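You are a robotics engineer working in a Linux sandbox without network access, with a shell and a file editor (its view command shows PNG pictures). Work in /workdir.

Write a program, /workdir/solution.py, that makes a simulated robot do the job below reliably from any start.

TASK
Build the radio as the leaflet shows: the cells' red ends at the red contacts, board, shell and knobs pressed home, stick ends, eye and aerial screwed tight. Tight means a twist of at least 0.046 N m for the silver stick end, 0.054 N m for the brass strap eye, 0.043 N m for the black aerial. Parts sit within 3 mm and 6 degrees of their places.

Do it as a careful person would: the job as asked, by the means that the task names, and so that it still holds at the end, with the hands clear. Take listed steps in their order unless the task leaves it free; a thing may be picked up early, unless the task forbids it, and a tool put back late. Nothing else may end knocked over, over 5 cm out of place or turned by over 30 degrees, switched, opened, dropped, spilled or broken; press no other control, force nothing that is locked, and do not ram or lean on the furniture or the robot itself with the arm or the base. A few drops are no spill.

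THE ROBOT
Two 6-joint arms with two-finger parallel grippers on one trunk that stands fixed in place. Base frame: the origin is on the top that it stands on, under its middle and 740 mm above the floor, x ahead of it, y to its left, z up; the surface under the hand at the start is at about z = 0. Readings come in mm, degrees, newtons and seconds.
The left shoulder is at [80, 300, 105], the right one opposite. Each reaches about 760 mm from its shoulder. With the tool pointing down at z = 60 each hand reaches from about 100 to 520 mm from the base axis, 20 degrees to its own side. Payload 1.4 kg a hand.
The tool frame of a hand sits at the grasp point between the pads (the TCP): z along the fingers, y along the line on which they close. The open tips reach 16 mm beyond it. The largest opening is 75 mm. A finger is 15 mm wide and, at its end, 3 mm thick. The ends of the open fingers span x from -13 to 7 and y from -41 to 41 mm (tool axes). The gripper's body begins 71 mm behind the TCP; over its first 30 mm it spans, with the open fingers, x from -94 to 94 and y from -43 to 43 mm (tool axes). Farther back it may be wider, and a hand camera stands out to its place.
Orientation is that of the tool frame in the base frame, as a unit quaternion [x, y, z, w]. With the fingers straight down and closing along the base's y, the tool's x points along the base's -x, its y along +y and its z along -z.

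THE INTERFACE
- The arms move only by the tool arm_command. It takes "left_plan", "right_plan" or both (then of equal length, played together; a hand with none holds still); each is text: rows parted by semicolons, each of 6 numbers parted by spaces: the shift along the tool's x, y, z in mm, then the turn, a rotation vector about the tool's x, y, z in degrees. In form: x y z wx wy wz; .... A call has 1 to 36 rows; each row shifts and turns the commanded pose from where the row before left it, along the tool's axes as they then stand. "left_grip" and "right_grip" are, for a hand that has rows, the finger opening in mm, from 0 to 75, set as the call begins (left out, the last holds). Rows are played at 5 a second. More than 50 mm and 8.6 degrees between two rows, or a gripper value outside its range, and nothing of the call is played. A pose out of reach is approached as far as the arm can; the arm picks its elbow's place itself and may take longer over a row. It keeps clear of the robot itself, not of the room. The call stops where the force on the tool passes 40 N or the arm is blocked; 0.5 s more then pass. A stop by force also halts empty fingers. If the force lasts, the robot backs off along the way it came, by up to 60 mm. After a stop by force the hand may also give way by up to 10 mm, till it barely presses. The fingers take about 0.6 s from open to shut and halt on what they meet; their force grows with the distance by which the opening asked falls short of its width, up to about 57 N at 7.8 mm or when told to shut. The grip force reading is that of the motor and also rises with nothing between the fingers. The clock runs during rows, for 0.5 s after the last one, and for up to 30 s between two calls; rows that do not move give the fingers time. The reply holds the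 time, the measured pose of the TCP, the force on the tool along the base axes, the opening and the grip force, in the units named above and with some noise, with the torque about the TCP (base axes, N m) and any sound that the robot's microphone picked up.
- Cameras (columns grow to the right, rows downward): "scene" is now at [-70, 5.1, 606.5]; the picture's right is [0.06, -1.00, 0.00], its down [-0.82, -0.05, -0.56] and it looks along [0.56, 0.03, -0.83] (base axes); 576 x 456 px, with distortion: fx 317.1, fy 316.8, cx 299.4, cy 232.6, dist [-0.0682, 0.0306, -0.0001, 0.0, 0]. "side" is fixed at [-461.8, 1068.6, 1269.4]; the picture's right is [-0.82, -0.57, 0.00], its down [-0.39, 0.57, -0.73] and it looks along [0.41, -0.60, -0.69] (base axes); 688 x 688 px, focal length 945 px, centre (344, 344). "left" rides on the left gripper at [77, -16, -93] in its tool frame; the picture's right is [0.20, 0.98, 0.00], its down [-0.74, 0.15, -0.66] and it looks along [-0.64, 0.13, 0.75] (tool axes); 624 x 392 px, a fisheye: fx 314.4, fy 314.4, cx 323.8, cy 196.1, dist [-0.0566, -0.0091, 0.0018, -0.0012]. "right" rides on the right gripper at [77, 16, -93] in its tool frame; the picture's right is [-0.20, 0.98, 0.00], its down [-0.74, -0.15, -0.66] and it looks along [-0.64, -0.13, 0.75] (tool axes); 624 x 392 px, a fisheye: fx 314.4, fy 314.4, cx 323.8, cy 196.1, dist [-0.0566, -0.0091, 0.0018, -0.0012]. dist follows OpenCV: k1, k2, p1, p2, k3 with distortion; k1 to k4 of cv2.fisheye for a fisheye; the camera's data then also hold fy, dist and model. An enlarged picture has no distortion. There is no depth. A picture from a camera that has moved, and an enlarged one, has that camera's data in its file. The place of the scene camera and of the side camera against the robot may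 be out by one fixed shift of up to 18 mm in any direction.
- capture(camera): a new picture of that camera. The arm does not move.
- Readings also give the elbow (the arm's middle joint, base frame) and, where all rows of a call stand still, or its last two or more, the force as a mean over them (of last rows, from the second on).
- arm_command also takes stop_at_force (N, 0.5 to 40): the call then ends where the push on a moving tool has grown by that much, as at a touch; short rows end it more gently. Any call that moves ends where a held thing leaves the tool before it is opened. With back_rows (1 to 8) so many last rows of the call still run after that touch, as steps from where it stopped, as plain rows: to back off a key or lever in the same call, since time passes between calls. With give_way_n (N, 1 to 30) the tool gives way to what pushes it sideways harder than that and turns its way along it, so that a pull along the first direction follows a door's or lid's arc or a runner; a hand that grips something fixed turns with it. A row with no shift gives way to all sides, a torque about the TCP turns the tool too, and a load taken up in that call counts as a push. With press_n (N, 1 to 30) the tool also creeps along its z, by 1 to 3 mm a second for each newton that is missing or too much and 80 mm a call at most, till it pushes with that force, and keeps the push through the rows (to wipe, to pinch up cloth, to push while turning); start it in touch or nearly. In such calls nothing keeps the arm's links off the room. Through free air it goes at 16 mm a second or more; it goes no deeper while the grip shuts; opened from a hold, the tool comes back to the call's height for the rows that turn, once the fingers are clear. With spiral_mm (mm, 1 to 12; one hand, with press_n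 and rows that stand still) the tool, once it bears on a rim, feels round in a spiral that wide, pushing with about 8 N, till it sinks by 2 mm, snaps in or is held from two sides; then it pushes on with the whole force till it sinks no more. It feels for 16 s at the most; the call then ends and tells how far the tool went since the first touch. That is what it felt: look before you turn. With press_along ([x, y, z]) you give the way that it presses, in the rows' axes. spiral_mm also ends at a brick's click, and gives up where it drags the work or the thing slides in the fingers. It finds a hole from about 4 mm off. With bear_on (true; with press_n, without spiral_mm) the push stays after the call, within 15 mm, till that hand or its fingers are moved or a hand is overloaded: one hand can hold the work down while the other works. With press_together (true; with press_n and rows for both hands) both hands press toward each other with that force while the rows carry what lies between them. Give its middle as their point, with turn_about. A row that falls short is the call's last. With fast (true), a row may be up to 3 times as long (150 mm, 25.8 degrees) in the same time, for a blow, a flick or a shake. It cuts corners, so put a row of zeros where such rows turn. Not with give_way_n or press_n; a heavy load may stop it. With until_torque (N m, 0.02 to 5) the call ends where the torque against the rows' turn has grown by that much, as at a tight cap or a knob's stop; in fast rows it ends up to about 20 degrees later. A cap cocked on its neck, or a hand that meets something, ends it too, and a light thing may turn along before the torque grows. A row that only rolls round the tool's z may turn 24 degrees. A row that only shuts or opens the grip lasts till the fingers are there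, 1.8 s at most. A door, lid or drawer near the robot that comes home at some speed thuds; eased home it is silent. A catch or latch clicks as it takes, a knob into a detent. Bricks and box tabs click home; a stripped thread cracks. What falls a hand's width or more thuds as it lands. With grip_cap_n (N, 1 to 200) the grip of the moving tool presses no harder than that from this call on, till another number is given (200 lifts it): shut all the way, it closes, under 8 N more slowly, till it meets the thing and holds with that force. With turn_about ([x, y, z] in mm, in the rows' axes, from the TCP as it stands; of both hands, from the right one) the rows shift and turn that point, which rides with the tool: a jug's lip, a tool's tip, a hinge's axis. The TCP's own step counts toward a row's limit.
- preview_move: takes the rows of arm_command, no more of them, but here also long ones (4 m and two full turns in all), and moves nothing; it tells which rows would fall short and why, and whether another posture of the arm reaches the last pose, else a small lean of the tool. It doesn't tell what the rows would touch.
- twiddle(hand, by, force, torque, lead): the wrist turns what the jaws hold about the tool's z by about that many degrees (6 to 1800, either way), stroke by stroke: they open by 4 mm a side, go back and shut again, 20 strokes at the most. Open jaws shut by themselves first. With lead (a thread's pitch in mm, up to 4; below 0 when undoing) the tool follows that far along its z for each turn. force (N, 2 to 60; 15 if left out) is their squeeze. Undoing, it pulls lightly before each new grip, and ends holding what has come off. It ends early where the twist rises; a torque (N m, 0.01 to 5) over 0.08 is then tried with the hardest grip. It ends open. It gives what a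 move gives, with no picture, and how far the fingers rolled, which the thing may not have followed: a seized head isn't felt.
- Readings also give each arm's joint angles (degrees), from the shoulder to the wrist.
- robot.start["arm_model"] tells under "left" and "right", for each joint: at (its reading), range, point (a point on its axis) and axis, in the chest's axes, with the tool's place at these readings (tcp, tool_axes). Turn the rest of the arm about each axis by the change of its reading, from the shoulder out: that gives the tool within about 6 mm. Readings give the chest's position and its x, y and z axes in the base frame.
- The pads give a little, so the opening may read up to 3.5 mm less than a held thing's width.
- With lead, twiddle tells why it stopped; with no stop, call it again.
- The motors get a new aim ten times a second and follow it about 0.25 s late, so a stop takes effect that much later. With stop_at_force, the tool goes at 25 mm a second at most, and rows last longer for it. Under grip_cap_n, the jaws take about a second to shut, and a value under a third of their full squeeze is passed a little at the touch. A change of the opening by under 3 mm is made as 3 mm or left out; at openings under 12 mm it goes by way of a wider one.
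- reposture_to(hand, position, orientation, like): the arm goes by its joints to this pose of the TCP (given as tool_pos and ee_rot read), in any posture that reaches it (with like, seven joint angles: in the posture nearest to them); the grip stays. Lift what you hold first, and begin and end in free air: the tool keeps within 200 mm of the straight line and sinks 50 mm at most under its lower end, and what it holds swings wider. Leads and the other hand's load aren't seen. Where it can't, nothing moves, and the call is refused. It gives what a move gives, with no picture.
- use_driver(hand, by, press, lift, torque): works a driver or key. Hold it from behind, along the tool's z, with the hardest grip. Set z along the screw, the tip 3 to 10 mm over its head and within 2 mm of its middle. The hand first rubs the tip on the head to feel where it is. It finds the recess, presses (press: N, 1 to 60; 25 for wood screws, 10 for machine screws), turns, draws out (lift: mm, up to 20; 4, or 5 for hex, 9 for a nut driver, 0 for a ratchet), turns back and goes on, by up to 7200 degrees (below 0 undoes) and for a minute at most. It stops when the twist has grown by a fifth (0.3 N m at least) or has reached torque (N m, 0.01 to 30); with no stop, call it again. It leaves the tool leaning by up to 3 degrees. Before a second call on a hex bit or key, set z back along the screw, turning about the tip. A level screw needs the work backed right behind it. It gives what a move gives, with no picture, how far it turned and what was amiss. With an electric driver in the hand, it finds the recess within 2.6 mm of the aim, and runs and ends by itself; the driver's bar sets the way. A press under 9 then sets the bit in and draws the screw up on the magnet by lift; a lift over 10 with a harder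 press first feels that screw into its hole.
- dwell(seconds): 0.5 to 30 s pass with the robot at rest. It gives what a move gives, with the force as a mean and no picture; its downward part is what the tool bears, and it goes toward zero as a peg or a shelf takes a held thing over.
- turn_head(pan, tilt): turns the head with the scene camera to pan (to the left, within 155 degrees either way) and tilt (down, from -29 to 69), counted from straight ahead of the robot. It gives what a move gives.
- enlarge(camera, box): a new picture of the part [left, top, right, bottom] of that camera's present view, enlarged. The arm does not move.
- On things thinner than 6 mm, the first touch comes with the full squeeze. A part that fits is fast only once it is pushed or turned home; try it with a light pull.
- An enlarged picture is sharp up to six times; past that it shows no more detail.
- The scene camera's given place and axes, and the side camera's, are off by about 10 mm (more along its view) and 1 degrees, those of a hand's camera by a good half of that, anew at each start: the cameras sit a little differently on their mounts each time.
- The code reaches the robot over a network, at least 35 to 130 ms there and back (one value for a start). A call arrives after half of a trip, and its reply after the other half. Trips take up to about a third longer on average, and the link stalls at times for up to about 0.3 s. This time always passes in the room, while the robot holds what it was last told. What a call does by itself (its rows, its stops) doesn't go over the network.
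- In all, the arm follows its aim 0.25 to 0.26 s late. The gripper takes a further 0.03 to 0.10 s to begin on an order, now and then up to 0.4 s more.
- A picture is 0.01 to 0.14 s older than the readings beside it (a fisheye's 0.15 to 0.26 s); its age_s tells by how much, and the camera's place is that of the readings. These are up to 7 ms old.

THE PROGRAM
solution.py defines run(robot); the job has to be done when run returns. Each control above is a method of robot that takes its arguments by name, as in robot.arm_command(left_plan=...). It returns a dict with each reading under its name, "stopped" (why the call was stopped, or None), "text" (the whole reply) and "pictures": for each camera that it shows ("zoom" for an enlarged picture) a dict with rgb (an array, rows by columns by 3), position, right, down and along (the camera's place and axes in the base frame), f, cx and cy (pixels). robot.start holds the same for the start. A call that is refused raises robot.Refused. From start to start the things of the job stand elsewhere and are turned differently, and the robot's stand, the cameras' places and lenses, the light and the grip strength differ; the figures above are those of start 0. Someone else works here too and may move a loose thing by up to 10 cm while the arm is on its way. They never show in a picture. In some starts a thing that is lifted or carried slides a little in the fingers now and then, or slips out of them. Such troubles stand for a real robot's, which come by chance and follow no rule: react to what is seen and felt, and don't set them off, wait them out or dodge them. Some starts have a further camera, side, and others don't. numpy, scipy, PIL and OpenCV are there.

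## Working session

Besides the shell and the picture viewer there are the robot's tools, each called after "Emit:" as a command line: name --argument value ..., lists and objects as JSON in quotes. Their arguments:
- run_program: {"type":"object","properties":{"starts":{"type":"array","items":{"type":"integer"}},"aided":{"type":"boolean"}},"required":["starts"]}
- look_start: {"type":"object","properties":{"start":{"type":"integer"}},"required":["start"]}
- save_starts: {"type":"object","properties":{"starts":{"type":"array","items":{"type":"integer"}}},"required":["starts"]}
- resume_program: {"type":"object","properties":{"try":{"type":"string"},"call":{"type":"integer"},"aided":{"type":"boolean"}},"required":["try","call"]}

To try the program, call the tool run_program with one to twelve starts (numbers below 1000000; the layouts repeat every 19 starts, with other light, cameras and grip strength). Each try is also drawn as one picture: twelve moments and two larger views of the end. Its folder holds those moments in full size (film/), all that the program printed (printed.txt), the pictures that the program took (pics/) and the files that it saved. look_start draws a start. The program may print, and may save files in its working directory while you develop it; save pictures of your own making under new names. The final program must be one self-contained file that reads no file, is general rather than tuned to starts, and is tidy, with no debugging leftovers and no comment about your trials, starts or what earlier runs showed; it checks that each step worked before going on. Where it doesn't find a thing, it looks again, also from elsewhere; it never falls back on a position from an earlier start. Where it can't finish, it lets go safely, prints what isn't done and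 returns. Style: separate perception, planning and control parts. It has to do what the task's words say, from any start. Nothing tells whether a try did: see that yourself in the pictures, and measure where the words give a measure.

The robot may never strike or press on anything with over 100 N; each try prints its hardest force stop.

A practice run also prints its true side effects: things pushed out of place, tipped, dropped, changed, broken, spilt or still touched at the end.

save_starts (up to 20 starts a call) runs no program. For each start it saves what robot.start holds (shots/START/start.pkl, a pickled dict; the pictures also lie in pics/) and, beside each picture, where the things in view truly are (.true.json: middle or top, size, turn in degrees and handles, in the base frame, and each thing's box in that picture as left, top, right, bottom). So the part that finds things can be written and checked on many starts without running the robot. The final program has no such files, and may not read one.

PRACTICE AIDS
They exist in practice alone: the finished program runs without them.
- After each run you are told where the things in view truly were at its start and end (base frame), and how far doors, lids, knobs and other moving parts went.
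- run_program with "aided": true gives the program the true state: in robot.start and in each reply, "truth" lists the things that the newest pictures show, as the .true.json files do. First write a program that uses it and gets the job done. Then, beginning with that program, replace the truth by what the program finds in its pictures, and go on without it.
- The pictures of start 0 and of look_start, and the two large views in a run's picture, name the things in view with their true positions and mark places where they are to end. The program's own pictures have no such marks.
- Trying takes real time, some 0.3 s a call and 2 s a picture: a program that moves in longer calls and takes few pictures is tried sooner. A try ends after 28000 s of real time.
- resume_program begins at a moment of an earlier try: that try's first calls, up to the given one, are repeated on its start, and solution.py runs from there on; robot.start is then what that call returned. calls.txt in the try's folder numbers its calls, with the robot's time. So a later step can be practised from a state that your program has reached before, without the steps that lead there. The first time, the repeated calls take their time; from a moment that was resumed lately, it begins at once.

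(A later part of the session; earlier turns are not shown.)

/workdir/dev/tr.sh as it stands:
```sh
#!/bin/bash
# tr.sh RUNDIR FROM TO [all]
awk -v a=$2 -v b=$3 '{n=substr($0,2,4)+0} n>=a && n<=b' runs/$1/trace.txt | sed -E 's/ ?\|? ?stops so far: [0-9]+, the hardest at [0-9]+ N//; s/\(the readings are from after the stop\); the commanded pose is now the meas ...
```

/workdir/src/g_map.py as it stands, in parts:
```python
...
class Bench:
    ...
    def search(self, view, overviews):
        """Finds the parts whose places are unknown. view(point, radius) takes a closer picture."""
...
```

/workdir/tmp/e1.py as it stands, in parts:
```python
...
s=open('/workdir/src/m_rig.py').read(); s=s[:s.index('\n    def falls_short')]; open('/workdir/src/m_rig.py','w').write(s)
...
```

```bash
cd /workdir; cat dev/hooks.py; W=200 dev/tr.sh 023_start77 585 712
```

```text
for _n in ('find_bench','calibrate','line_up','take','set_down','insert','carry_over','aim','enter','survey','hunt','press_home','start_thread','tighten','push_down','fasten','finish','check','recover','stand_clear'):
    if hasattr(Builder,_n): traced(Builder,_n)
@after(G,'find_radio')
def _(r,pic,guess,*a): note('radio fit',round(r.support,2),step_between(guess,r.T)); shot(pic,[(BACK,r.T)],f'radio {r.support:.2f}',pic.hiders); keep('radio',pic,fit=(r.T,r.support,r.information))
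@after(G,'find_fingers')
def _(r,pics,ws):
    for f,p,w in zip(r,pics,ws): note('fingers',w,round(f.support,2),step_between(np.eye(4),f.T)); shot(p,[(finger_shape(w),f.T)],f'fingers {f.support:.2f}'); keep(f'fingers{int(w)}',p,fit=(f.T,f.support,f.information),w=w)
@after(Builder,'calibrate')
def _(r,b,arm,*a):
    c=b.rig.calibration; note('cal',c.values[c._places(arm)].ravel(),'radio',c.radio[:3,3],round(heading(c.radio[:,0]),2))
    note('resid',np.array([step_between(c._expected(a,rd),seen) for a,rd,seen,_ in c.views if a is arm and rd is not None]).std(0))
    pickle.dump(dict(mounts=[c.stated_mounts[a] for a in c.arms],rough=c.rough_radio,values=c.values,views=[(c.arms.index(v[0]),)+v[1:4] for v in c.views],),open('cal.pkl','wb'))
_pic=Hand.picture
def _p(s,*a):
    STATE['pic']=_pic(s,*a); return STATE['pic']
Hand.picture=_p
_look=Builder.look_at
def _l(b,hand,part,*a):
    T0=part.T
    try: return _look(b,hand,part,*a)
    finally:
        pic=STATE['pic']; K=part.kind; keep('look',pic,kind=K.name,T0=T0,T1=part.T)
        if part.T is None: shot(pic,[(K.shape,T0)],'LOST',pic.hiders)
        else:
            f=fit_shape([pic],K.shape,part.T,belief(part.T,.01,.01),[pic.hiders],(1,)); s=judge(pic,K,f,pic.hiders).score
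            note('saw',K.name,round(s,2),apply(part.T,K.middle).round(1),'up',part.T[2,:3],'vs truth',off_truth(K,part.T)); shot(pic,[(K.shape,part.T)],f'look {s:.2f}',pic.hiders)
Builder.look_at=_l
@after(G,'fit_held')
def _(r,pic,K,T,tol):
    tool,hiders=pic.tool,pic.hiders; note('held',K.name,round(r.score,2),'moved',tool[:3,:3].T@(apply(r.T,K.middle)-apply(T,K.middle)),step_between(T,r.T)[3:],'vs truth',off_truth(K,r.T)); shot(pic,[(K.shape,r.T)],f'held {r.score:.2f}',hiders); keep('held',pic,kind=K.name,T0=T,T1=r.T)
@after(Builder,'sight_radio')
def _(r,b,pic,point,*a):
    note('radio seen off by',apply(r@inverse(b.bench.radio),point)-point,step_between(b.bench.radio,r)[3:],'' if r is not b.bench.radio else 'NOFIT'); STATE['radio']=r
_spic=Rig.scene_picture
def _sp(s,*a):
    STATE['pic']=_spic(s,*a); return STATE['pic']
Rig.scene_picture=_sp
@after(Builder,'sight_seated')
def _(r,b,view,part):
    note('seated',part.kind.name,r[0],round(r[1],2),'seat vs truth',off_truth(part.kind,part.T)); pic=STATE['pic']; T=STATE['radio']@inverse(b.bench.radio)@part.T
    shot(pic,[(part.kind.shape,T)],f'check {r[1]:.2f}',pic.hiders); keep('check',pic,kind=part.kind.name,T1=T)
@after(Builder,'sight_load')
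def _(r,b,seat):
    a,h=r; k=b.load.part.kind; note('MISS',k.name,(a-h)[:3,3],turn_vector(a[:3,:3]@h[:3,:3].T))
@after(G,'next_aim')
def _(r,c,ray):
    if c: note('next aim',r,'ray',unit(ray))
@after(Bench,'search')
def _(r,b,*a):
    note('found',[(p.kind.name,apply(p.T,p.kind.middle).round().tolist()) for p in b.placed() if not p.sure and p.seat is None],'LOST',[p.kind.name for p in b.lost()])
    for p in b.placed():
        if p.seat is None and STATE.get('surveys'): shot(STATE['builder'].rig.scene_picture(apply(p.T,p.kind.middle),p.kind.radius+30),[(p.kind.shape,p.T)],p.kind.name) if not p.sure and p.T is not STATE['known'].get(p) else 0
    STATE['surveys']=1; STATE['known']={p:p.T for p in b.parts}
_bi=build_in
def build_in(b,kind,seat):
    note('STEP',kind.name,seat); store(b)
    try: return _bi(b,kind,seat)
    except Setback as e: note('FAILED',kind.name,e); print(STATE['n'],kind.name,seat,e); raise
_ready=get_ready
def get_ready(b):
    if G.get('SAVED'): return restore(b)
    a=[t['centre'] for t in STATE['truth'] or [] if 'aerial' in t['name']]
    _ready(b)
    if a: STATE['to_true']=pose([a[0][0]-140,a[0][1]+150,8.],rot_z(-90))@inverse(b.bench.radio)
@after(G,'plan_leg')
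def _(r,part,*a):
    note('leg',r and f'{r.arm.side} slant {r.grasp.slant} last {r.last} cost {r.cost:.1f} take {r.take[:3,3].round()} put {r.put[:3,3].round()} q {r.arm.backward(r.take).round()}')

def store(b):
    os.makedirs('state',exist_ok=True); c=b.rig.calibration
    d=dict(mounts=list(c.stated_mounts.values()),rough=c.rough_radio,values=c.values,cov=c.covariance,views=[(c.arms.index(v[0]),)+v[1:] for v in c.views],radio=b.bench.radio,
           parts=[(p.T,p.seat,p.sure,p.fast,p.turned) for p in b.bench.parts],parked=[h.parked for h in b.rig.hands.values()],to_true=STATE.get('to_true'),n=STATE['n'],readings={k:v for k,v in b.rig.readings.items() if k not in('pictures','truth')},
           leaflet=b.bench.leaflet[1],lenses=[h.lens.__dict__ for h in b.rig.hands.values()]+[b.rig.scene_lens.__dict__],cam=b.rig.scene_camera)
    pickle.dump(d,open(f'state/{STATE["n"]:04d}.pkl','wb'))
def restore(b):
    d=pickle.loads(SAVED); c=b.rig.calibration; c.stated_mounts=dict(zip(c.arms,d['mounts'])); c.rough_radio=d['rough']; c._adopt(d['values']); c.covariance=d['cov']; c.views=[(c.arms[v[0]],)+v[1:] for v in d['views']]
    b.bench=Bench(c.arms,d['radio']); b.rig.readings=d['readings']; STATE['n']=d['n']; b.rig.scene_camera=d['cam']
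    if d['to_true'] is not None: STATE['to_true']=d['to_true']
    for p,v in zip(b.bench.parts,d['parts']): p.T,p.seat,p.sure,p.fast,p.turned=v
    b.bench.leaflet=(LEAFLET_STAND,d['leaflet'])
    for h,v in zip(b.rig.hands.values(),d['parked']): h.parked=v

@after(Hand,'twist')
def _(r,*a,**k): note('twist',round(r[0]),r[1])
[ 585 836.1] radio seen off by [-0.22 -0.86 1.22] [ 0.25 -0.04 0.03] 
[ 585 836.1] seated switch [-0.22 0.05 1.32 0.82] 0.82 seat vs truth [0. 0. 0.1]
[ 585 836.1] STEP switch 1
[ 585 836.1] line_up switch 1
[ 585 836.1] leg right slant 15 last True cost 11.2 take [ 375. -117. 37.] put [389. 62. 41.] q [ 30. 19. 103. 48. 87. -7.]
[ 588 848.2] saw switch 0.45 [ 376.6 -113.3 32.6] up [0.02 0. 1. ] vs truth [-0.5 1.2 0.6]
[ 588 848.2] leg right slant 15 last True cost 8.2 take [ 374. -115. 37.] put [389. 62. 41.] q [ 30. 18. 104. 46. 87. -5.]
[ 588 848.2] take switch
[ 590 852.9] . r arm_com 9 {'stop_at_force': 15} [ 373.59 -113.85 38.26] F [-0.5, -0.6, 1.7] w 29.7 0.0 
[ 593 856.2] . r arm_com 1 {'grip_cap_n': 45.0, 'right_grip': 0.0} [ 374.38 -115.36 36.13] F [-1.5, 0.0, 1.7] w 18.9 40.8 
[ 594 856.2] held switch 0.43 moved [ 0.83 0.25 -0.23] [-0.13 -0.21 0.15] vs truth [ 0.5 -0.3 0.9]
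[ 595 858.0] insert 1
[ 595 858.0] carry_over 1
[ 596 860.8] aim 1
[ 597 860.8] held switch 0.43 moved [ 0.05 -0.04 0.13] [ 0.05 -0. 0.35] vs truth [ 1. -0.2 0. ]
[ 597 860.8] radio seen off by [ 0.72 0.08 -0.16] [-0.27 0.01 0.04] 
[ 597 860.8] MISS switch [-2.04 -3.93 32.85] [ 0.29 -0.7 0.26]
[ 598 863.5] . r arm_com 7 {'stop_at_force': 15} [390.71 65.47 54.4 ] F [0.5, -1.1, 1.9] w 18.9 40.8 
[ 599 863.5] held switch 0.47 moved [ 0.01 0. -0.02] [ 0. -0.07 0.14] vs truth [-1. 0.7 -0.1]
[ 599 863.5] radio seen off by [-1.17 1.21 -0.06] [-0.3 0.03 0.2 ] 
[ 599 863.5] MISS switch [ 2.34 0.73 14.57] [-0.14 -0.42 0.44]
[ 601 865.1] held switch 0.49 moved [ 0.03 -0.01 0.02] [-0.09 -0.12 0.23] vs truth [-1.2 0.6 0.4]
[ 601 865.1] radio seen off by [-0.92 1.41 -0.02] [-0.32 0.1 0.19] 
[ 601 865.1] MISS switch [ 0.28 0.04 10.17] [-0.34 -0.14 0.75]
[ 601 865.1] enter
[ 602 866.9] . r arm_com 11 {'stop_at_force': 6.0} [389.56 65.06 49.06] F [-1.6, -0.3, -1.0] w 18.9 40.5 stopped in row 3 (right hand): the force on the tool changed by as much as was asked; the comma
[ 603 866.9] held switch 0.49 moved [ 0.01 -0.02 -0.03] [ 0.02 -0.1 0.33] vs truth [-0.7 0.5 -0.1]
[ 603 866.9] radio seen off by [-0.26 0.85 -0.34] [-0.33 0.09 0.16] 
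[ 603 866.9] MISS switch [0.03 0.48 9.5 ] [-0.48 0.12 1.06]
[ 605 869.6] next aim [-0.2 -1.23 1.2 ] ray [ 0.12 0.71 -0.69]
[ 605 869.6] aim 1
[ 606 869.6] held switch 0.48 moved [-0.01 0.03 0.01] [-0.03 0.1 0.18] vs truth [-0. 0.7 0.8]
[ 606 869.6] radio seen off by [0.23 0.97 0.34] [-0.3 0.12 0.14] 
[ 606 869.6] MISS switch [ 0.17 1.5 12.31] [-0.29 -0.03 1.24]
[ 609 872.2] held switch 0.45 moved [-0.66 -0.1 -0.19] [0.54 4.3 0.26] vs truth [ 1. -0. 1.6]
[ 609 872.2] radio seen off by [ 1.24 -0.01 0.45] [-0.18 0.15 -0.17] 
[ 609 872.2] MISS switch [-1.37 -2.08 11.15] [-4.83 1.42 0.33]
[ 610 873.7] . r arm_com 2 {'stop_at_force': 15} [390.61 61.82 51.06] F [-1.0, -0.9, -1.6] w 18.9 41.2 
[ 611 873.7] held switch 0.5 moved [-0.01 -0.04 0.01] [0.2 0.08 0.16] vs truth [ 1.3 -0.1 1.1]
[ 611 873.7] radio seen off by [ 1. -0.24 0.36] [-0.35 0.26 0.05] 
[ 611 873.7] MISS switch [ 0.05 -0.81 11.35] [-0.73 0.15 -0.22]
[ 611 873.7] enter
[ 612 875.5] . r arm_com 11 {'stop_at_force': 6.0} [390.28 62.33 51.97] F [-1.7, -2.0, -0.3] w 18.9 40.9 stopped in row 3 (right hand): the force on the tool changed by as much as was asked; the comma
[ 613 875.5] held switch 0.52 moved [-0. -0. 0.02] [0.01 0.07 0.11] vs truth [ 0.3 -0.2 1. ]
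[ 613 875.5] radio seen off by [0.44 0.28 0.03] [-0.32 0.14 0.13] 
[ 613 875.5] MISS switch [ 0.4 -0.71 12.57] [-0.42 -0.05 -0.15]
[ 615 878.1] next aim [-0.48 -2.4 2. ] ray [ 0.15 0.76 -0.63]
[ 615 878.1] aim 1
[ 616 878.1] held switch 0.49 moved [-0.01 0.01 0.02] [0.04 0.07 0.1 ] vs truth [ 1.1 -0.7 1.1]
[ 616 878.1] radio seen off by [ 0.96 -0.36 0.14] [-0.27 0.19 0.04] 
[ 616 878.1] MISS switch [-0.38 -0.33 15.72] [-0.14 0.14 -0.09]
[ 620 881.9] held switch 0.51 moved [-0.01 0.01 -0.01] [0.02 0.02 0.09] vs truth [ 1.6 -0.7 0.5]
[ 620 881.9] radio seen off by [ 1.28 -0.92 -0.05] [-0.31 0.08 0.01] 
[ 620 881.9] MISS switch [ 0.73 -1.61 13.07] [-0.45 0.41 -0.24]
[ 622 883.4] held switch 0.49 moved [ 0.01 -0.01 0.01] [ 0.05 -0.03 0.08] vs truth [ 1.3 -0.6 1.4]
[ 622 883.4] radio seen off by [ 0.95 -0.19 0.05] [-0.35 0.19 0.07] 
[ 622 883.4] MISS switch [-0.04 -3.64 10.97] [-0.77 0.69 -0.35]
[ 624 884.9] held switch 0.5 moved [-0. 0.01 -0. ] [-0.02 0.01 0.03] vs truth [0.2 0.4 1.6]
[ 624 884.9] radio seen off by [-0.28 0.53 0.36] [-0.34 0.06 0.22] 
[ 624 884.9] MISS switch [ 1.12 -2.19 12.05] [-0.33 0.46 -0.17]
[ 626 886.7] held switch 0.51 moved [ 0.01 0.01 -0.02] [-0.01 -0.09 0.01] vs truth [-0.4 1.2 1.3]
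[ 626 886.7] radio seen off by [-0.51 1.15 0.24] [-0.31 0.2 0.28] 
[ 626 886.7] MISS switch [-0.37 -3.17 11.49] [-0.61 0.7 -0.02]
[ 629 889.3] held switch 0.5 moved [-0.01 0. -0.01] [ 0.04 0.01 -0.02] vs truth [-0.2 0.7 0.3]
[ 629 889.3] radio seen off by [-0.63 1.03 -0.1 ] [-0.34 0.02 0.31] 
[ 629 889.3] MISS switch [ 0.64 -1.39 13.97] [-0.12 0.39 -0.12]
[ 631 890.8] held switch 0.53 moved [ 0. -0. 0.02] [-0.04 0.03 0.02] vs truth [-0.7 1.3 1.5]
[ 631 890.8] radio seen off by [-1. 1.01 0.16] [-0.3 0.13 0.31] 
[ 631 890.8] MISS switch [-1.19 -2.61 11.06] [-0.58 0.71 -0.04]
[ 633 892.4] held switch 0.5 moved [-0.01 -0.02 -0.01] [ 0.05 0.02 -0. ] vs truth [-0.5 1.5 1.6]
[ 633 892.4] radio seen off by [-0.75 1.07 0.23] [-0.3 0.11 0.32] 
[ 633 892.4] MISS switch [-0.37 -1.46 12.8 ] [-0.34 0.52 -0.1 ]
[ 633 892.4] enter
[ 634 896.0] . r arm_com 12 {'stop_at_force': 8.0} [388. 61.11 39.79] F [3.3, 2.4, 5.0] w 18.9 40.9 
[ 635 896.0] held switch 0.39 moved [ 0.11 0.27 -0.94] [-0.21 -3.38 0.02] vs truth [-0.5 -0.2 1.5]
[ 635 896.0] radio seen off by [-0.66 0.6 -0.7 ] [-0.31 0.08 0.27] 
[ 635 896.0] MISS switch [-1.05 -1.01 2.05] [ 3.47 -0.11 0.04]
[ 636 897.7] next aim [-0.24 -3.4 2. ] ray [ 0.15 0.77 -0.63]
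[ 636 897.7] aim 1
[ 637 897.7] held switch 0.51 moved [ 0.07 -0.17 0.74] [-0.22 1.45 0.08] vs truth [-1.2 1.1 1.6]
[ 637 897.7] radio seen off by [-0.64 1.29 0.64] [-0.21 0.19 0.35] 
[ 637 897.7] MISS switch [-1.82 -2.25 9.32] [ 1.84 -0.16 0.06]
[ 638 899.7] . r arm_com 4 {'stop_at_force': 15} [389.8 62.11 56.68] F [3.0, 1.1, 1.0] w 18.9 40.8 
[ 639 899.7] held switch 0.5 moved [-0.07 -0.06 0.16] [ 0.33 0.84 -0.06] vs truth [-0.5 0.7 0.3]
[ 639 899.7] radio seen off by [-1.25 0.48 -0.99] [-0.31 -0.06 0.34] 
[ 639 899.7] MISS switch [ 1.49 -1.23 18.26] [-0.05 0.08 -0.01]
[ 640 901.8] . r arm_com 4 {'stop_at_force': 15} [386.73 57.8 49.84] F [2.7, 2.2, 0.5] w 18.9 40.6 
[ 641 901.8] held switch 0.5 moved [-0.07 -0.02 0. ] [-0.02 0.53 -0. ] vs truth [-0.4 0.8 0.8]
[ 641 901.8] radio seen off by [-0.21 0.73 0.26] [-0.24 0.24 0.31] 
[ 641 901.8] MISS switch [-2.82 -6.16 10.18] [-1.36 0.63 -0.06]
[ 644 904.5] held switch 0.5 moved [-0.03 -0. 0.03] [ 0.11 0.25 -0.03] vs truth [-0.5 0.7 1.3]
[ 644 904.5] radio seen off by [ 0.26 1.01 -0.14] [-0.11 0.17 0.23] 
[ 644 904.5] MISS switch [ 0.54 -2.53 14.43] [-0.72 -0.1 -0.1 ]
[ 647 907.1] held switch 0.53 moved [-0.01 -0.03 0.02] [ 0.04 0.14 -0.04] vs truth [ 0.2 -0.2 0.8]
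[ 647 907.1] radio seen off by [ 0.65 -0.1 -0.01] [-0.28 0.09 0.12] 
[ 647 907.1] MISS switch [ 0.04 -3.67 12.33] [-0.95 -0.06 -0.08]
[ 647 907.1] enter
[ 648 909.9] . r arm_com 11 {'stop_at_force': 8.0} [389.75 60.64 46.46] F [-1.9, -2.9, -1.0] w 18.9 40.5 stopped in row 8 (right hand): the force on the tool changed by as much as was asked; the comma
[ 649 909.9] held switch 0.5 moved [-0.01 0.03 -0.01] [-0.11 0.04 0.06] vs truth [ 0.8 -0. 0.7]
[ 649 909.9] radio seen off by [ 0.78 -0.14 0. ] [-0.33 0.13 0.08] 
[ 649 909.9] MISS switch [-0.62 -2.14 7.07] [-0.78 0.19 0.03]
[ 651 912.5] next aim [ 0.44 -2.6 1.2 ] ray [ 0.15 0.75 -0.64]
[ 651 912.5] aim 1
[ 652 912.5] held switch 0.52 moved [ 0.01 -0.04 0.04] [ 0.11 0.05 -0.03] vs truth [ 0.5 -0. 0.7]
[ 652 912.5] radio seen off by [ 0.52 0. -0.1 ] [-0.29 0.16 0.17] 
[ 652 912.5] MISS switch [ 0.36 -0.88 11.47] [-0.62 -0.09 0. ]
[ 655 915.0] held switch 0.49 moved [-0.02 0.02 -0.03] [-0.01 0.01 -0.01] vs truth [ 0.9 -0.6 1.2]
[ 655 915.0] radio seen off by [ 0.96 -0.31 0.46] [-0.23 0.08 0.05] 
[ 655 915.0] MISS switch [-0.26 -2.28 11.38] [-0.57 -0.04 0.11]
[ 658 917.7] held switch 0.5 moved [-0. -0.01 0.02] [ 0.04 0.07 -0.01] vs truth [ 1.3 -0.3 1.2]
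[ 658 917.7] radio seen off by [ 1.47 -0.5 -0.2 ] [-0.27 0.02 0. ] 
[ 658 917.7] MISS switch [ 0.36 -2.01 14.15] [-0.56 -0.16 -0.05]
[ 661 920.3] held switch 0.53 moved [ 0. -0.01 -0. ] [ 0.03 -0.01 -0.02] vs truth [ 1.1 -0.3 0.5]
[ 661 920.3] radio seen off by [ 0.78 -0.47 -0.5 ] [-0.34 0.07 0.09] 
[ 661 920.3] MISS switch [ 2.16 -2.88 11.78] [-0.85 -0.13 -0.15]
[ 665 924.0] held switch 0.51 moved [ 0.01 -0. 0.04] [0.02 0.04 0.03] vs truth [-0.4 0.7 0.1]
[ 665 924.0] radio seen off by [-0.53 0.73 -0.22] [-0.32 -0.01 0.21] 
[ 665 924.0] MISS switch [ 1.89 -3.39 11.11] [-0.88 -0.03 -0.07]
[ 667 925.5] held switch 0.51 moved [-0.02 0.01 -0.04] [ 0.01 0.01 -0.03] vs truth [-0.8 0.7 1.2]
[ 667 925.5] radio seen off by [-0.76 0.69 -0.07] [-0.28 0.05 0.28] 
[ 667 925.5] MISS switch [ 0.65 -2.08 11.21] [-0.87 0.07 0.02]
[ 667 925.5] enter
[ 668 928.7] . r arm_com 11 {'stop_at_force': 8.0} [389.08 60.64 40.34] F [-1.0, -2.1, 0.0] w 18.9 40.9 stopped in row 11 (right hand): the force on the tool changed by as much as was asked; the comma
[ 669 928.7] held switch 0.39 moved [ 0.12 0.26 -0.85] [-0.2 -3.15 0.03] vs truth [-0.3 -0.5 0.7]
[ 669 928.7] radio seen off by [ 0.52 0.04 -0.54] [-0.37 0.12 0.13] 
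[ 669 928.7] MISS switch [-1.08 -1.24 2.29] [ 2.6 -0.29 0.17]
[ 670 930.3] next aim [ 0.11 -3.34 1.2 ] ray [ 0.15 0.76 -0.63]
[ 670 930.3] aim 1
[ 671 930.3] held switch 0.49 moved [ 0.06 -0.21 0.68] [-0.08 1.41 -0.03] vs truth [-0.4 0.6 0.6]
[ 671 930.3] radio seen off by [-0.16 0.55 -0.53] [-0.39 0.12 0.24] 
[ 671 930.3] MISS switch [ 0.71 -0.18 12.94] [ 1.37 -0.56 0.1 ]
[ 674 933.0] held switch 0.49 moved [-0.09 -0.02 0.11] [ 0.02 0.89 -0. ] vs truth [ 1.4 -0.4 1.4]
[ 674 933.0] radio seen off by [ 1.02 -0.63 -0.04] [-0.32 0.12 0.03] 
[ 674 933.0] MISS switch [-0.89 -2.43 11.13] [-0.01 0.21 0.02]
[ 677 935.7] held switch 0.5 moved [-0.04 -0.03 0.06] [0.13 0.42 0.03] vs truth [ 0.6 -0.5 0.9]
[ 677 935.7] radio seen off by [ 1.01 -0.58 -0.09] [-0.33 0.09 0.03] 
[ 677 935.7] MISS switch [-0.07 -4. 11.5 ] [-0.57 0.36 -0.12]
[ 681 939.5] held switch 0.49 moved [-0.03 -0.01 0. ] [ 0.11 0.22 -0.01] vs truth [ 0.9 -0.3 0.4]
[ 681 939.5] radio seen off by [ 0.67 0.09 -0.36] [-0.31 0.05 0.06] 
[ 681 939.5] MISS switch [ 1.82 -2.61 12.59] [-0.26 -0.01 -0.08]
[ 683 941.1] held switch 0.5 moved [-0. 0.01 -0.02] [-0.03 -0.02 0.03] vs truth [-0.4 0.6 1.3]
[ 683 941.1] radio seen off by [-0. 0.78 0.51] [-0.28 0.2 0.16] 
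[ 683 941.1] MISS switch [ 0.21 -4.57 10.24] [-0.63 0.23 -0.11]
[ 685 942.7] held switch 0.51 moved [-0.01 -0.01 0.03] [ 0.03 0.12 -0.01] vs truth [-0.8 0.7 0.9]
[ 685 942.7] radio seen off by [-0.31 0.89 0.39] [-0.28 0.19 0.26] 
[ 685 942.7] MISS switch [ 0.99 -3.32 12.28] [-0.32 0.01 -0.18]
[ 688 945.3] held switch 0.51 moved [-0.01 0. 0.02] [0.03 0.07 0.01] vs truth [-0.1 0.7 1.4]
[ 688 945.3] radio seen off by [-0.48 0.84 0.45] [-0.25 0.08 0.25] 
[ 688 945.3] MISS switch [ 1.04 -3.09 12.61] [-0.29 0.04 0.01]
[ 688 945.3] enter
[ 689 948.4] . r arm_com 12 {'stop_at_force': 8.0} [389.73 61.44 47.25] F [-2.5, -2.5, 0.2] w 18.9 40.2 stopped in row 9 (right hand): the force on the tool changed by as much as was asked; the comman
[ 690 948.4] held switch 0.51 moved [-0.01 0.02 -0.05] [ 0.01 -0.06 0.04] vs truth [0.4 0.8 0.5]
[ 690 948.4] radio seen off by [-0.09 0.26 0.1 ] [-0.3 0.02 0.14] 
[ 690 948.4] MISS switch [ 0.23 -1.59 7.78] [-0.4 0.24 0.19]
[ 692 950.9] next aim [ 0.53 -3. 0.51] ray [ 0.15 0.76 -0.64]
[ 692 950.9] aim 1
[ 693 950.9] held switch 0.52 moved [ 0.01 -0.01 0.03] [-0.02 0.03 -0.01] vs truth [ 1. -0.4 0.9]
[ 693 950.9] radio seen off by [ 0.86 -0.26 0.29] [-0.3 0.21 0.14] 
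[ 693 950.9] MISS switch [-0.25 -1.94 11.22] [-0.3 -0.1 0.13]
[ 696 953.5] held switch 0.52 moved [-0.01 -0. 0. ] [ 0.07 0.09 -0.02] vs truth [ 0.7 -0.9 0.8]
[ 696 953.5] radio seen off by [ 1.09 -0.73 0.09] [-0.33 0.11 0.07] 
[ 696 953.5] MISS switch [ 0.36 -1.99 11.37] [-0.21 -0.11 0. ]
[ 698 955.1] held switch 0.5 moved [ 0.01 -0.01 0.03] [-0.02 -0.01 -0. ] vs truth [ 1.2 -1. 0.3]
[ 698 955.1] radio seen off by [ 1.02 -0.84 -0.1 ] [-0.36 0.11 0.04] 
[ 698 955.1] MISS switch [ 1.24 -1.99 11.42] [-0.2 -0.13 -0.13]
[ 700 956.6] held switch 0.51 moved [-0.01 -0. -0.01] [0.01 0.01 0.02] vs truth [ 0.9 -0.9 1.2]
[ 700 956.6] radio seen off by [ 1.09 -0.74 0.61] [-0.22 0.08 0.02] 
[ 700 956.6] MISS switch [ 0.55 -2.94 9.99] [-0.26 0.09 -0.07]
[ 700 956.6] enter
[ 701 959.2] . r arm_com 11 {'stop_at_force': 8.0} [389.99 58.19 48.36] F [-2.5, -2.5, -0.3] w 18.9 40.1 stopped in row 7 (right hand): the force on the tool changed by as much as was asked; the comma
[ 702 959.2] held switch 0.5 moved [-0.01 0.03 -0.06] [-0.07 -0.11 0.08] vs truth [ 0.9 -0.4 0.5]
[ 702 959.2] radio seen off by [ 0.82 -0.29 -0.21] [-0.34 0.06 0.1 ] 
[ 702 959.2] MISS switch [-0.33 -4.22 9.22] [-0.28 0.06 -0.04]
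[ 703 960.8] next aim [ 0.66 -2.81 0.97] ray [ 0.16 0.76 -0.64]
[ 703 960.8] aim 1
[ 704 960.8] held switch 0.5 moved [ 0.02 -0.02 0.07] [ 0.05 0.04 -0.05] vs truth [ 0.9 -0.7 1.1]
[ 704 960.8] radio seen off by [ 0.73 -0.54 0.05] [-0.27 0.04 0.07] 
[ 704 960.8] MISS switch [ 0.79 -2.8 11.65] [-0.15 -0. 0.07]
[ 707 963.3] held switch 0.51 moved [-0.01 -0. -0. ] [0.03 0.08 0.02] vs truth [ 1.3 -0.3 0.8]
[ 707 963.3] radio seen off by [ 0.87 -0.55 -0.08] [-0.35 0.11 0.07] 
[ 707 963.3] MISS switch [ 1.05 -2.51 11.48] [-0.29 -0.03 -0.08]
[ 707 963.3] enter
[ 708 965.9] . r arm_com 12 {'stop_at_force': 8.0} [390.19 58.29 48.06] F [-2.0, -1.9, -0.8] w 18.9 40.6 stopped in row 7 (right hand): the force on the tool changed by as much as was asked; the comma
[ 709 965.9] held switch 0.49 moved [-0.01 0.02 -0.06] [-0.07 -0.09 0.07] vs truth [ 0.1 -0.3 0.2]
[ 709 965.9] radio seen off by [ 0.69 -0.25 -0.33] [-0.32 0.08 0.09] 
[ 709 965.9] MISS switch [-0.01 -4.16 9.03] [-0.34 0.1 -0. ]
[ 710 967.5] SETBACK insert the switch does not go into its guides
[ 710 967.5] FAILED switch the switch does not go into its guides
[ 710 967.5] recover 1
[ 711 968.3] . r arm_com 1 {'grip_cap_n': 45.0, 'right_grip': 0.0} [391.46 59.17 50.51] F [-1.0, -1.5, 0.9] w 18.9 40.5 
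```

```bash
cd /workdir; cat > tmp/w1.py <<'EOF'
import re,sys,glob,numpy as np
def vec(s): return np.array([float(x) for x in s.split()])
for f in sorted(glob.glob(sys.argv[1]+'*/trace.txt')):
    L=open(f).read().split('\n'); last=None; looks=0; out=[]
    for i,l in enumerate(L):
        m=re.search(r'MISS (.*?) \[(.*?)\] \[(.*?)\]',l)
        if m: last=(m[1],vec(m[2]),vec(m[3])); looks+=1
        if re.search(r'\] *insert',l): out.append([l[1:5]]); looks=0
        if re.search(r'\] *enter$',l):
            stops=[]; 
            for j in range(i+1,i+12):
                mm=re.search(r'MISS (.*?) \[(.*?)\] \[(.*?)\]',L[j])
                if mm: break
                k=re.search(r"arm_com (\d+) \{'stop_at_force': ([\d.]+)",L[j])
                if k: r=re.search(r'stopped in row (\d+)',L[j]); stops.append(f"{r[1] if r else '-'}/{k[1]}"+('S' if 'heard' in L[j] else ''))
            if mm: a=vec(mm[2]); out[-1].append(f"{last[0][:8]} L{looks-1} ({last[1][0]:.1f},{last[1][1]:.1f})>{'+'.join(stops)}>({a[0]:.1f},{a[1]:.1f},{a[2]:.1f} t{np.hypot(*vec(mm[3])[:2]):.0f})"); looks=0
    print('==',f.split('/')[1])
    for o in out:
        if len(o)>1 and (len(sys.argv)<3 or any(k in o[1] for k in sys.argv[2:])): print(o[0],o[1],*[x.split(' L')[1] for x in o[2:]],sep=' | ')
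EOF
python tmp/w1.py runs/023 | cut -c1-420
```

```text
== 023_start77
 145 | main boa L2 (0.5,-0.1)>9/11>(-0.4,0.7,1.6 t1)
 177 | cell L8 (0.8,0.3)>-/12>(0.7,0.5,4.2 t0)
 216 | cell L3 (0.7,-0.8)>-/11>(-0.6,0.1,3.4 t0)
 253 | radio mo L6 (0.7,-0.3)>-/12>(-0.7,-0.3,0.3 t1)
 289 | display L12 (-0.7,0.7)>3/11>(-0.6,0.2,9.6 t1) | 6 (1.1,-0.5)>12/12>(-0.0,-0.4,-0.3 t1)
 363 | red gimb L2 (0.2,-0.2)>11/11>(0.1,0.5,0.8 t1)
 383 | blue gim L6 (0.4,0.4)>7/11>(0.2,-0.1,4.6 t0) | 7 (-0.3,2.2)>5/11>(-0.3,2.8,8.2 t1) | 7 (0.2,2.3)>3/12>(-0.3,2.1,8.5 t1) | 12 (0.1,-0.6)>9/11>(0.4,0.2,3.8 t1)
 502 | switch L8 (1.2,0.5)>7/12>(-1.7,1.1,7.8 t1) | 8 (0.7,-0.1)>7/11>(-0.7,0.6,6.9 t1) | 1 (0.8,-0.9)>7/12>(-0.8,-1.3,7.7 t1) | 6 (1.6,0.2)>11/11>(0.3,1.0,0.0 t0)
 595 | switch L2 (0.3,0.0)>3/11>(0.0,0.5,9.5 t0) | 3 (0.1,-0.8)>3/11>(0.4,-0.7,12.6 t0) | 8 (-0.4,-1.5)>-/12>(-1.1,-1.0,2.0 t3) | 5 (0.0,-3.7)>8/11>(-0.6,-2.1,7.1 t1) | 6 (0.7,-2.1)>11/11>(-1.1,-1.2,2.3 t3) | 7 (1.0,-3.1)>9/12>(0.2,-1.6,7.8 t0) | 4 (0.6,-2.9)>7/11>(-0.3,-4.2,9.2 t0) | 2 (1.1,-2.5)>7/12>(-0.0,-4.2,9.0 t0)
 761 | switch L8 (0.2,-0.2)>10/11>(0.1,0.6,1.8 t0)
 811 | front sh L3 (0.4,-0.9)>-/14>(-1.1,0.7,6.8 t0)
 855 | strap ey L6 (0.6,-0.3)>9/9>(0.0,-0.6,1.8 t0)
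 953 | knob L5 (0.5,-0.4)>8/13>(-3.0,-0.0,5.3 t1) | 2 (-0.3,-1.5)>11/13>(-1.6,-2.0,-1.8 t1) | 5 (0.2,-0.8)>8/13>(-1.9,0.0,5.6 t1) | 2 (-0.2,-1.2)>11/12>(-1.1,-1.6,-2.0 t1)
1015 | knob L2 (0.6,0.1)>8/13>(0.0,-0.3,7.2 t0) | 8 (0.1,0.4)>-/13>(-0.3,1.4,-0.6 t1)
1079 | stick en L2 (0.4,-0.6)>6/10>(-1.2,-0.5,5.8 t2) | 5 (1.5,-0.5)>10/10>(0.7,0.8,1.1 t0)
1186 | stick en L2 (0.6,-0.2)>9/9>(-0.4,0.4,2.2 t0)
1305 | aerial L6 (0.6,-0.2)>9/11>(0.3,-0.1,5.9 t2) | 7 (1.4,1.2)>8/11>(-0.3,2.0,7.5 t1) | 4 (0.3,0.1)>10/10>(0.1,-0.6,1.1 t1)
== 023_start78
 144 | main boa L3 (0.3,-0.7)>9/10>(-0.6,-0.0,1.0 t1)
 169 | cell L2 (0.8,-0.6)>-/12>(-1.1,1.0,2.6 t1)
 188 | cell L4 (-0.1,-0.7)>-/11>(-1.1,0.8,3.0 t0)
 217 | radio mo L5 (-0.2,-0.0)>3/11>(0.2,-0.6,8.3 t1) | 8 (-1.3,0.1)>4/11>(-1.4,-0.2,8.9 t0) | 15 (-0.2,-0.3)>6/12>(0.0,-1.1,5.0 t1) | 8 (0.1,1.1)>4/12>(0.3,0.6,9.8 t1) | 4 (-1.3,-1.5)>2/11>(-0.3,-0.5,11.6 t0) | 8 (-1.0,-2.1)>-/12>(-0.3,-1.3,0.6 t0)
 362 | display L2 (-0.2,0.9)>-/12>(-0.0,0.0,-0.1 t1)
 383 | red gimb L2 (1.1,-0.0)>9/11>(-0.6,0.4,0.7 t0)
 404 | blue gim L5 (0.4,0.4)>5/12>(0.1,-0.0,6.8 t1) | 3 (1.6,-0.1)>3/12>(0.5,-0.5,6.5 t1) | 4 (1.4,-1.0)>6/12>(0.7,-0.3,6.8 t0) | 4 (0.3,-0.5)>4/11>(-0.4,-0.1,6.5 t1) | 6 (1.1,-0.7)>8/11>(0.5,-0.7,1.0 t1)
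 488 | switch L2 (0.9,0.1)>12/12>(-0.8,-0.9,-0.5 t1)
== 023_start80
 135 | main boa L7 (-0.1,0.1)>8/10>(-0.5,0.0,1.1 t1)
 167 | cell L4 (0.4,-0.7)>-/11>(-0.5,0.7,4.4 t0)
 195 | cell L3 (-0.3,0.5)>-/11>(-0.0,-0.5,2.6 t0)
 217 | radio mo L2 (0.2,0.5)>12/13>(0.7,0.2,1.6 t1)
 238 | display L4 (0.2,-0.2)>-/11>(0.2,-0.3,-0.3 t1)
 280 | red gimb L2 (-0.0,-0.4)>10/12>(0.1,-0.5,1.1 t1)
 300 | blue gim L2 (0.4,0.2)>11/11>(0.5,-0.5,0.1 t0)
 335 | switch L1 (0.7,-0.4)>9/13>(0.3,-0.3,5.9 t1) | 7 (0.2,-2.2)>12/12>(-0.8,-1.6,-0.6 t0)
 377 | switch L12 (0.3,0.0)>10/12>(-1.3,0.4,4.9 t0) | 4 (0.6,2.0)>11/12>(1.4,1.6,-2.8 t1)
 494 | front sh L2 (0.2,-0.9)>-/14>(-0.8,1.3,2.5 t1)
 549 | strap ey L4 (0.4,-0.0)>10/11>(-0.6,-0.0,2.3 t0)
 599 | knob L4 (0.2,-0.2)>8/12>(-1.1,1.9,8.0 t1) | 3 (-0.0,-0.1)>6/12>(-0.0,-0.1,8.0 t1) | 6 (-1.1,-0.8)>9/12>(-1.3,0.0,0.6 t1)
 660 | knob L3 (0.6,-0.3)>7/11>(1.0,-1.0,8.5 t0) | 5 (0.0,-0.1)>10/13>(0.2,1.1,0.3 t1)
 718 | stick en L6 (0.1,-0.3)>9/9>(-0.4,-0.2,1.8 t0)
 805 | stick en L2 (0.3,0.5)>9/10>(0.7,-0.3,2.0 t1)
 901 | aerial L6 (-0.1,-0.8)>10/10>(0.2,-0.4,2.4 t1)
== 023_start84
 131 | main boa L2 (0.8,-0.5)>9/10>(0.0,-0.7,0.7 t1)
 153 | cell L6 (0.7,0.2)>-/12>(0.7,-0.2,2.8 t0)
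 183 | cell L5 (-0.1,-0.5)>8/12>(-1.2,1.4,12.2 t1) | 3 (0.8,-0.7)>-/12>(0.2,-1.3,1.9 t0)
 241 | radio mo L7 (0.8,-1.2)>12/12>(0.3,-1.5,-0.1 t1)
 292 | display L6 (1.0,-0.2)>-/11>(0.8,-0.3,-0.2 t0)
 327 | red gimb L7 (0.3,-0.2)>8/12>(-0.3,1.5,6.9 t1)
 428 | red gimb L2 (0.4,-0.5)>12/12>(0.8,0.1,-0.7 t1)
 448 | blue gim L3 (0.2,0.9)>6/12>(-0.9,0.5,8.2 t1) | 4 (0.2,-0.1)>6/12>(1.6,-1.5,9.0 t1) | 8 (1.1,0.1)>3/12>(0.8,-0.9,10.6 t0) | 5 (-1.0,-0.8)>7/12>(-1.7,-2.5,8.1 t1) | 2 (0.4,0.3)>-/11>(0.5,0.8,0.5 t1)
 530 | switch L2 (0.9,-0.5)>11/11>(-1.3,0.1,-0.7 t0)
 550 | switch L5 (0.7,0.3)>9/11>(0.5,1.2,6.5 t0) | 6 (0.5,2.0)>10/13>(0.1,2.0,1.6 t1)
 609 | front sh L2 (0.4,-0.5)>-/14>(0.9,1.0,5.3 t1)
== 023_start87
 145 | main boa L5 (0.4,0.6)>7/10>(-1.5,1.9,4.8 t2) | 4 (1.4,0.3)>6/10>(-1.0,0.6,5.3 t1) | 3 (1.7,0.2)>9/10>(0.7,0.4,-0.3 t1)
 197 | cell L5 (0.5,-0.5)>7/11>(-0.9,-0.0,9.3 t1) | 7 (0.9,-2.4)>-/12>(0.6,-1.1,1.4 t0)
 249 | cell L3 (0.6,0.1)>7/10>(-0.7,1.6,9.8 t2) | 5 (0.6,-1.3)>-/11>(-0.5,-1.1,3.1 t0)
 300 | radio mo L2 (0.5,0.1)>-/11>(0.4,-0.2,0.2 t1)
 319 | display L6 (0.5,0.4)>9/12>(-1.5,0.9,6.5 t2) | 4 (1.3,0.0)>11/11>(0.6,-0.2,-1.7 t0)
 367 | red gimb L3 (0.6,-0.4)>11/11>(1.4,0.3,-0.6 t1)
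 395 | blue gim L8 (0.2,0.8)>3/12>(-0.7,-0.4,9.4 t0) | 4 (0.3,-1.4)>4/12>(-0.6,-3.1,7.5 t1) | 5 (0.7,0.4)>5/13>(-0.2,-0.4,10.2 t1) | 10 (0.1,-1.2)>5/12>(-0.2,-1.6,7.9 t0) | 2 (0.9,-0.0)>4/12>(-0.0,-1.1,9.1 t0) | 16 (1.8,-0.2)>6/11>(2.4,0.5,9.0 t1) | 2 (1.5,-0.5)>4/12>(0.2,-2.3,9.2 t0) | 2 (1.2,0.0)>4/13>(0.5,-2.1,8.9 t1)
 597 | blue gim L4 (-0.1,-0.6)>8/12>(-2.0,0.2,7.3 t1) | 3 (0.9,-0.6)>11/11>(0.8,0.1,-0.2 t0)
 635 | switch L2 (0.9,0.2)>7/11>(0.0,-0.4,6.2 t1) | 4 (0.8,-2.0)>12/12>(0.4,-2.7,-1.6 t1)
== 023_start89
 129 | main boa L3 (0.6,0.2)>9/10>(0.4,0.4,1.0 t1)
 154 | cell L5 (0.9,-1.5)>-/12>(-0.7,0.2,2.7 t0)
 185 | cell L2 (0.7,-0.2)>-/12>(-1.1,0.0,1.2 t0)
 222 | radio mo L8 (0.4,-0.7)>10/12>(-0.9,0.2,0.6 t1)
 256 | display L4 (0.7,-0.3)>-/11>(0.9,-0.0,0.1 t0)
 281 | red gimb L2 (1.0,-0.3)>11/11>(1.1,0.3,0.1 t0)
 304 | blue gim L4 (0.5,0.3)>9/12>(0.5,3.3,7.2 t1) | 4 (0.0,1.0)>11/12>(0.9,0.8,0.6 t0)
 364 | switch L3 (0.5,0.0)>7/12>(-2.2,0.5,7.4 t1) | 8 (0.8,0.1)>6/12>(-0.5,1.3,5.4 t2) | 3 (0.9,0.2)>5/11>(1.2,-0.2,7.4 t1) | 9 (1.2,0.5)>5/11>(1.3,0.6,7.7 t1) | 6 (0.8,-0.2)>7/11>(-0.4,0.7,5.3 t2) | 4 (0.5,-1.1)>6/12>(0.0,-0.8,7.2 t1) | 7 (0.0,-0.5)>5/12>(-1.5,-0.4,7.7 t2) | 7 (0.5,0.8)>8/12>(0.5,3.3,7.7 t2)
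== 023_start91
 174 | main boa L4 (0.7,-0.6)>9/10>(0.3,0.3,0.6 t1)
 200 | cell L3 (1.1,-0.9)>-/11>(0.6,0.7,3.7 t0)
 222 | cell L2 (0.5,-0.2)>-/10>(0.8,0.5,2.9 t0)
 264 | radio mo L9 (0.1,-0.3)>11/12>(-0.5,0.2,0.9 t1)
 354 | display L3 (0.7,-0.1)>12/12>(-0.3,0.2,0.5 t0)
 377 | red gimb L5 (1.1,-0.7)>12/12>(0.5,0.4,-0.6 t0)
 406 | blue gim L3 (-0.1,0.7)>9/11>(-0.7,-0.7,2.6 t1)
 433 | switch L4 (0.3,0.0)>12/12>(0.4,0.8,-0.4 t0)
 458 | switch L4 (0.5,-0.4)>7/12>(0.0,0.9,6.3 t2) | 8 (1.2,-1.6)>11/12>(-0.1,0.7,0.6 t1)
== 023_start92
 108 | main boa L4 (0.9,-0.9)>11/11>(-1.2,-0.5,1.8 t1)
 139 | cell L5 (0.8,-0.1)>-/12>(0.9,0.6,2.7 t0)
 169 | cell L3 (0.8,-0.7)>-/11>(0.6,0.2,1.9 t0)
 211 | radio mo L2 (1.1,-0.7)>10/13>(0.8,0.1,1.0 t0)
 232 | display L7 (-0.2,1.0)>11/12>(-0.1,-0.4,0.7 t1)
```

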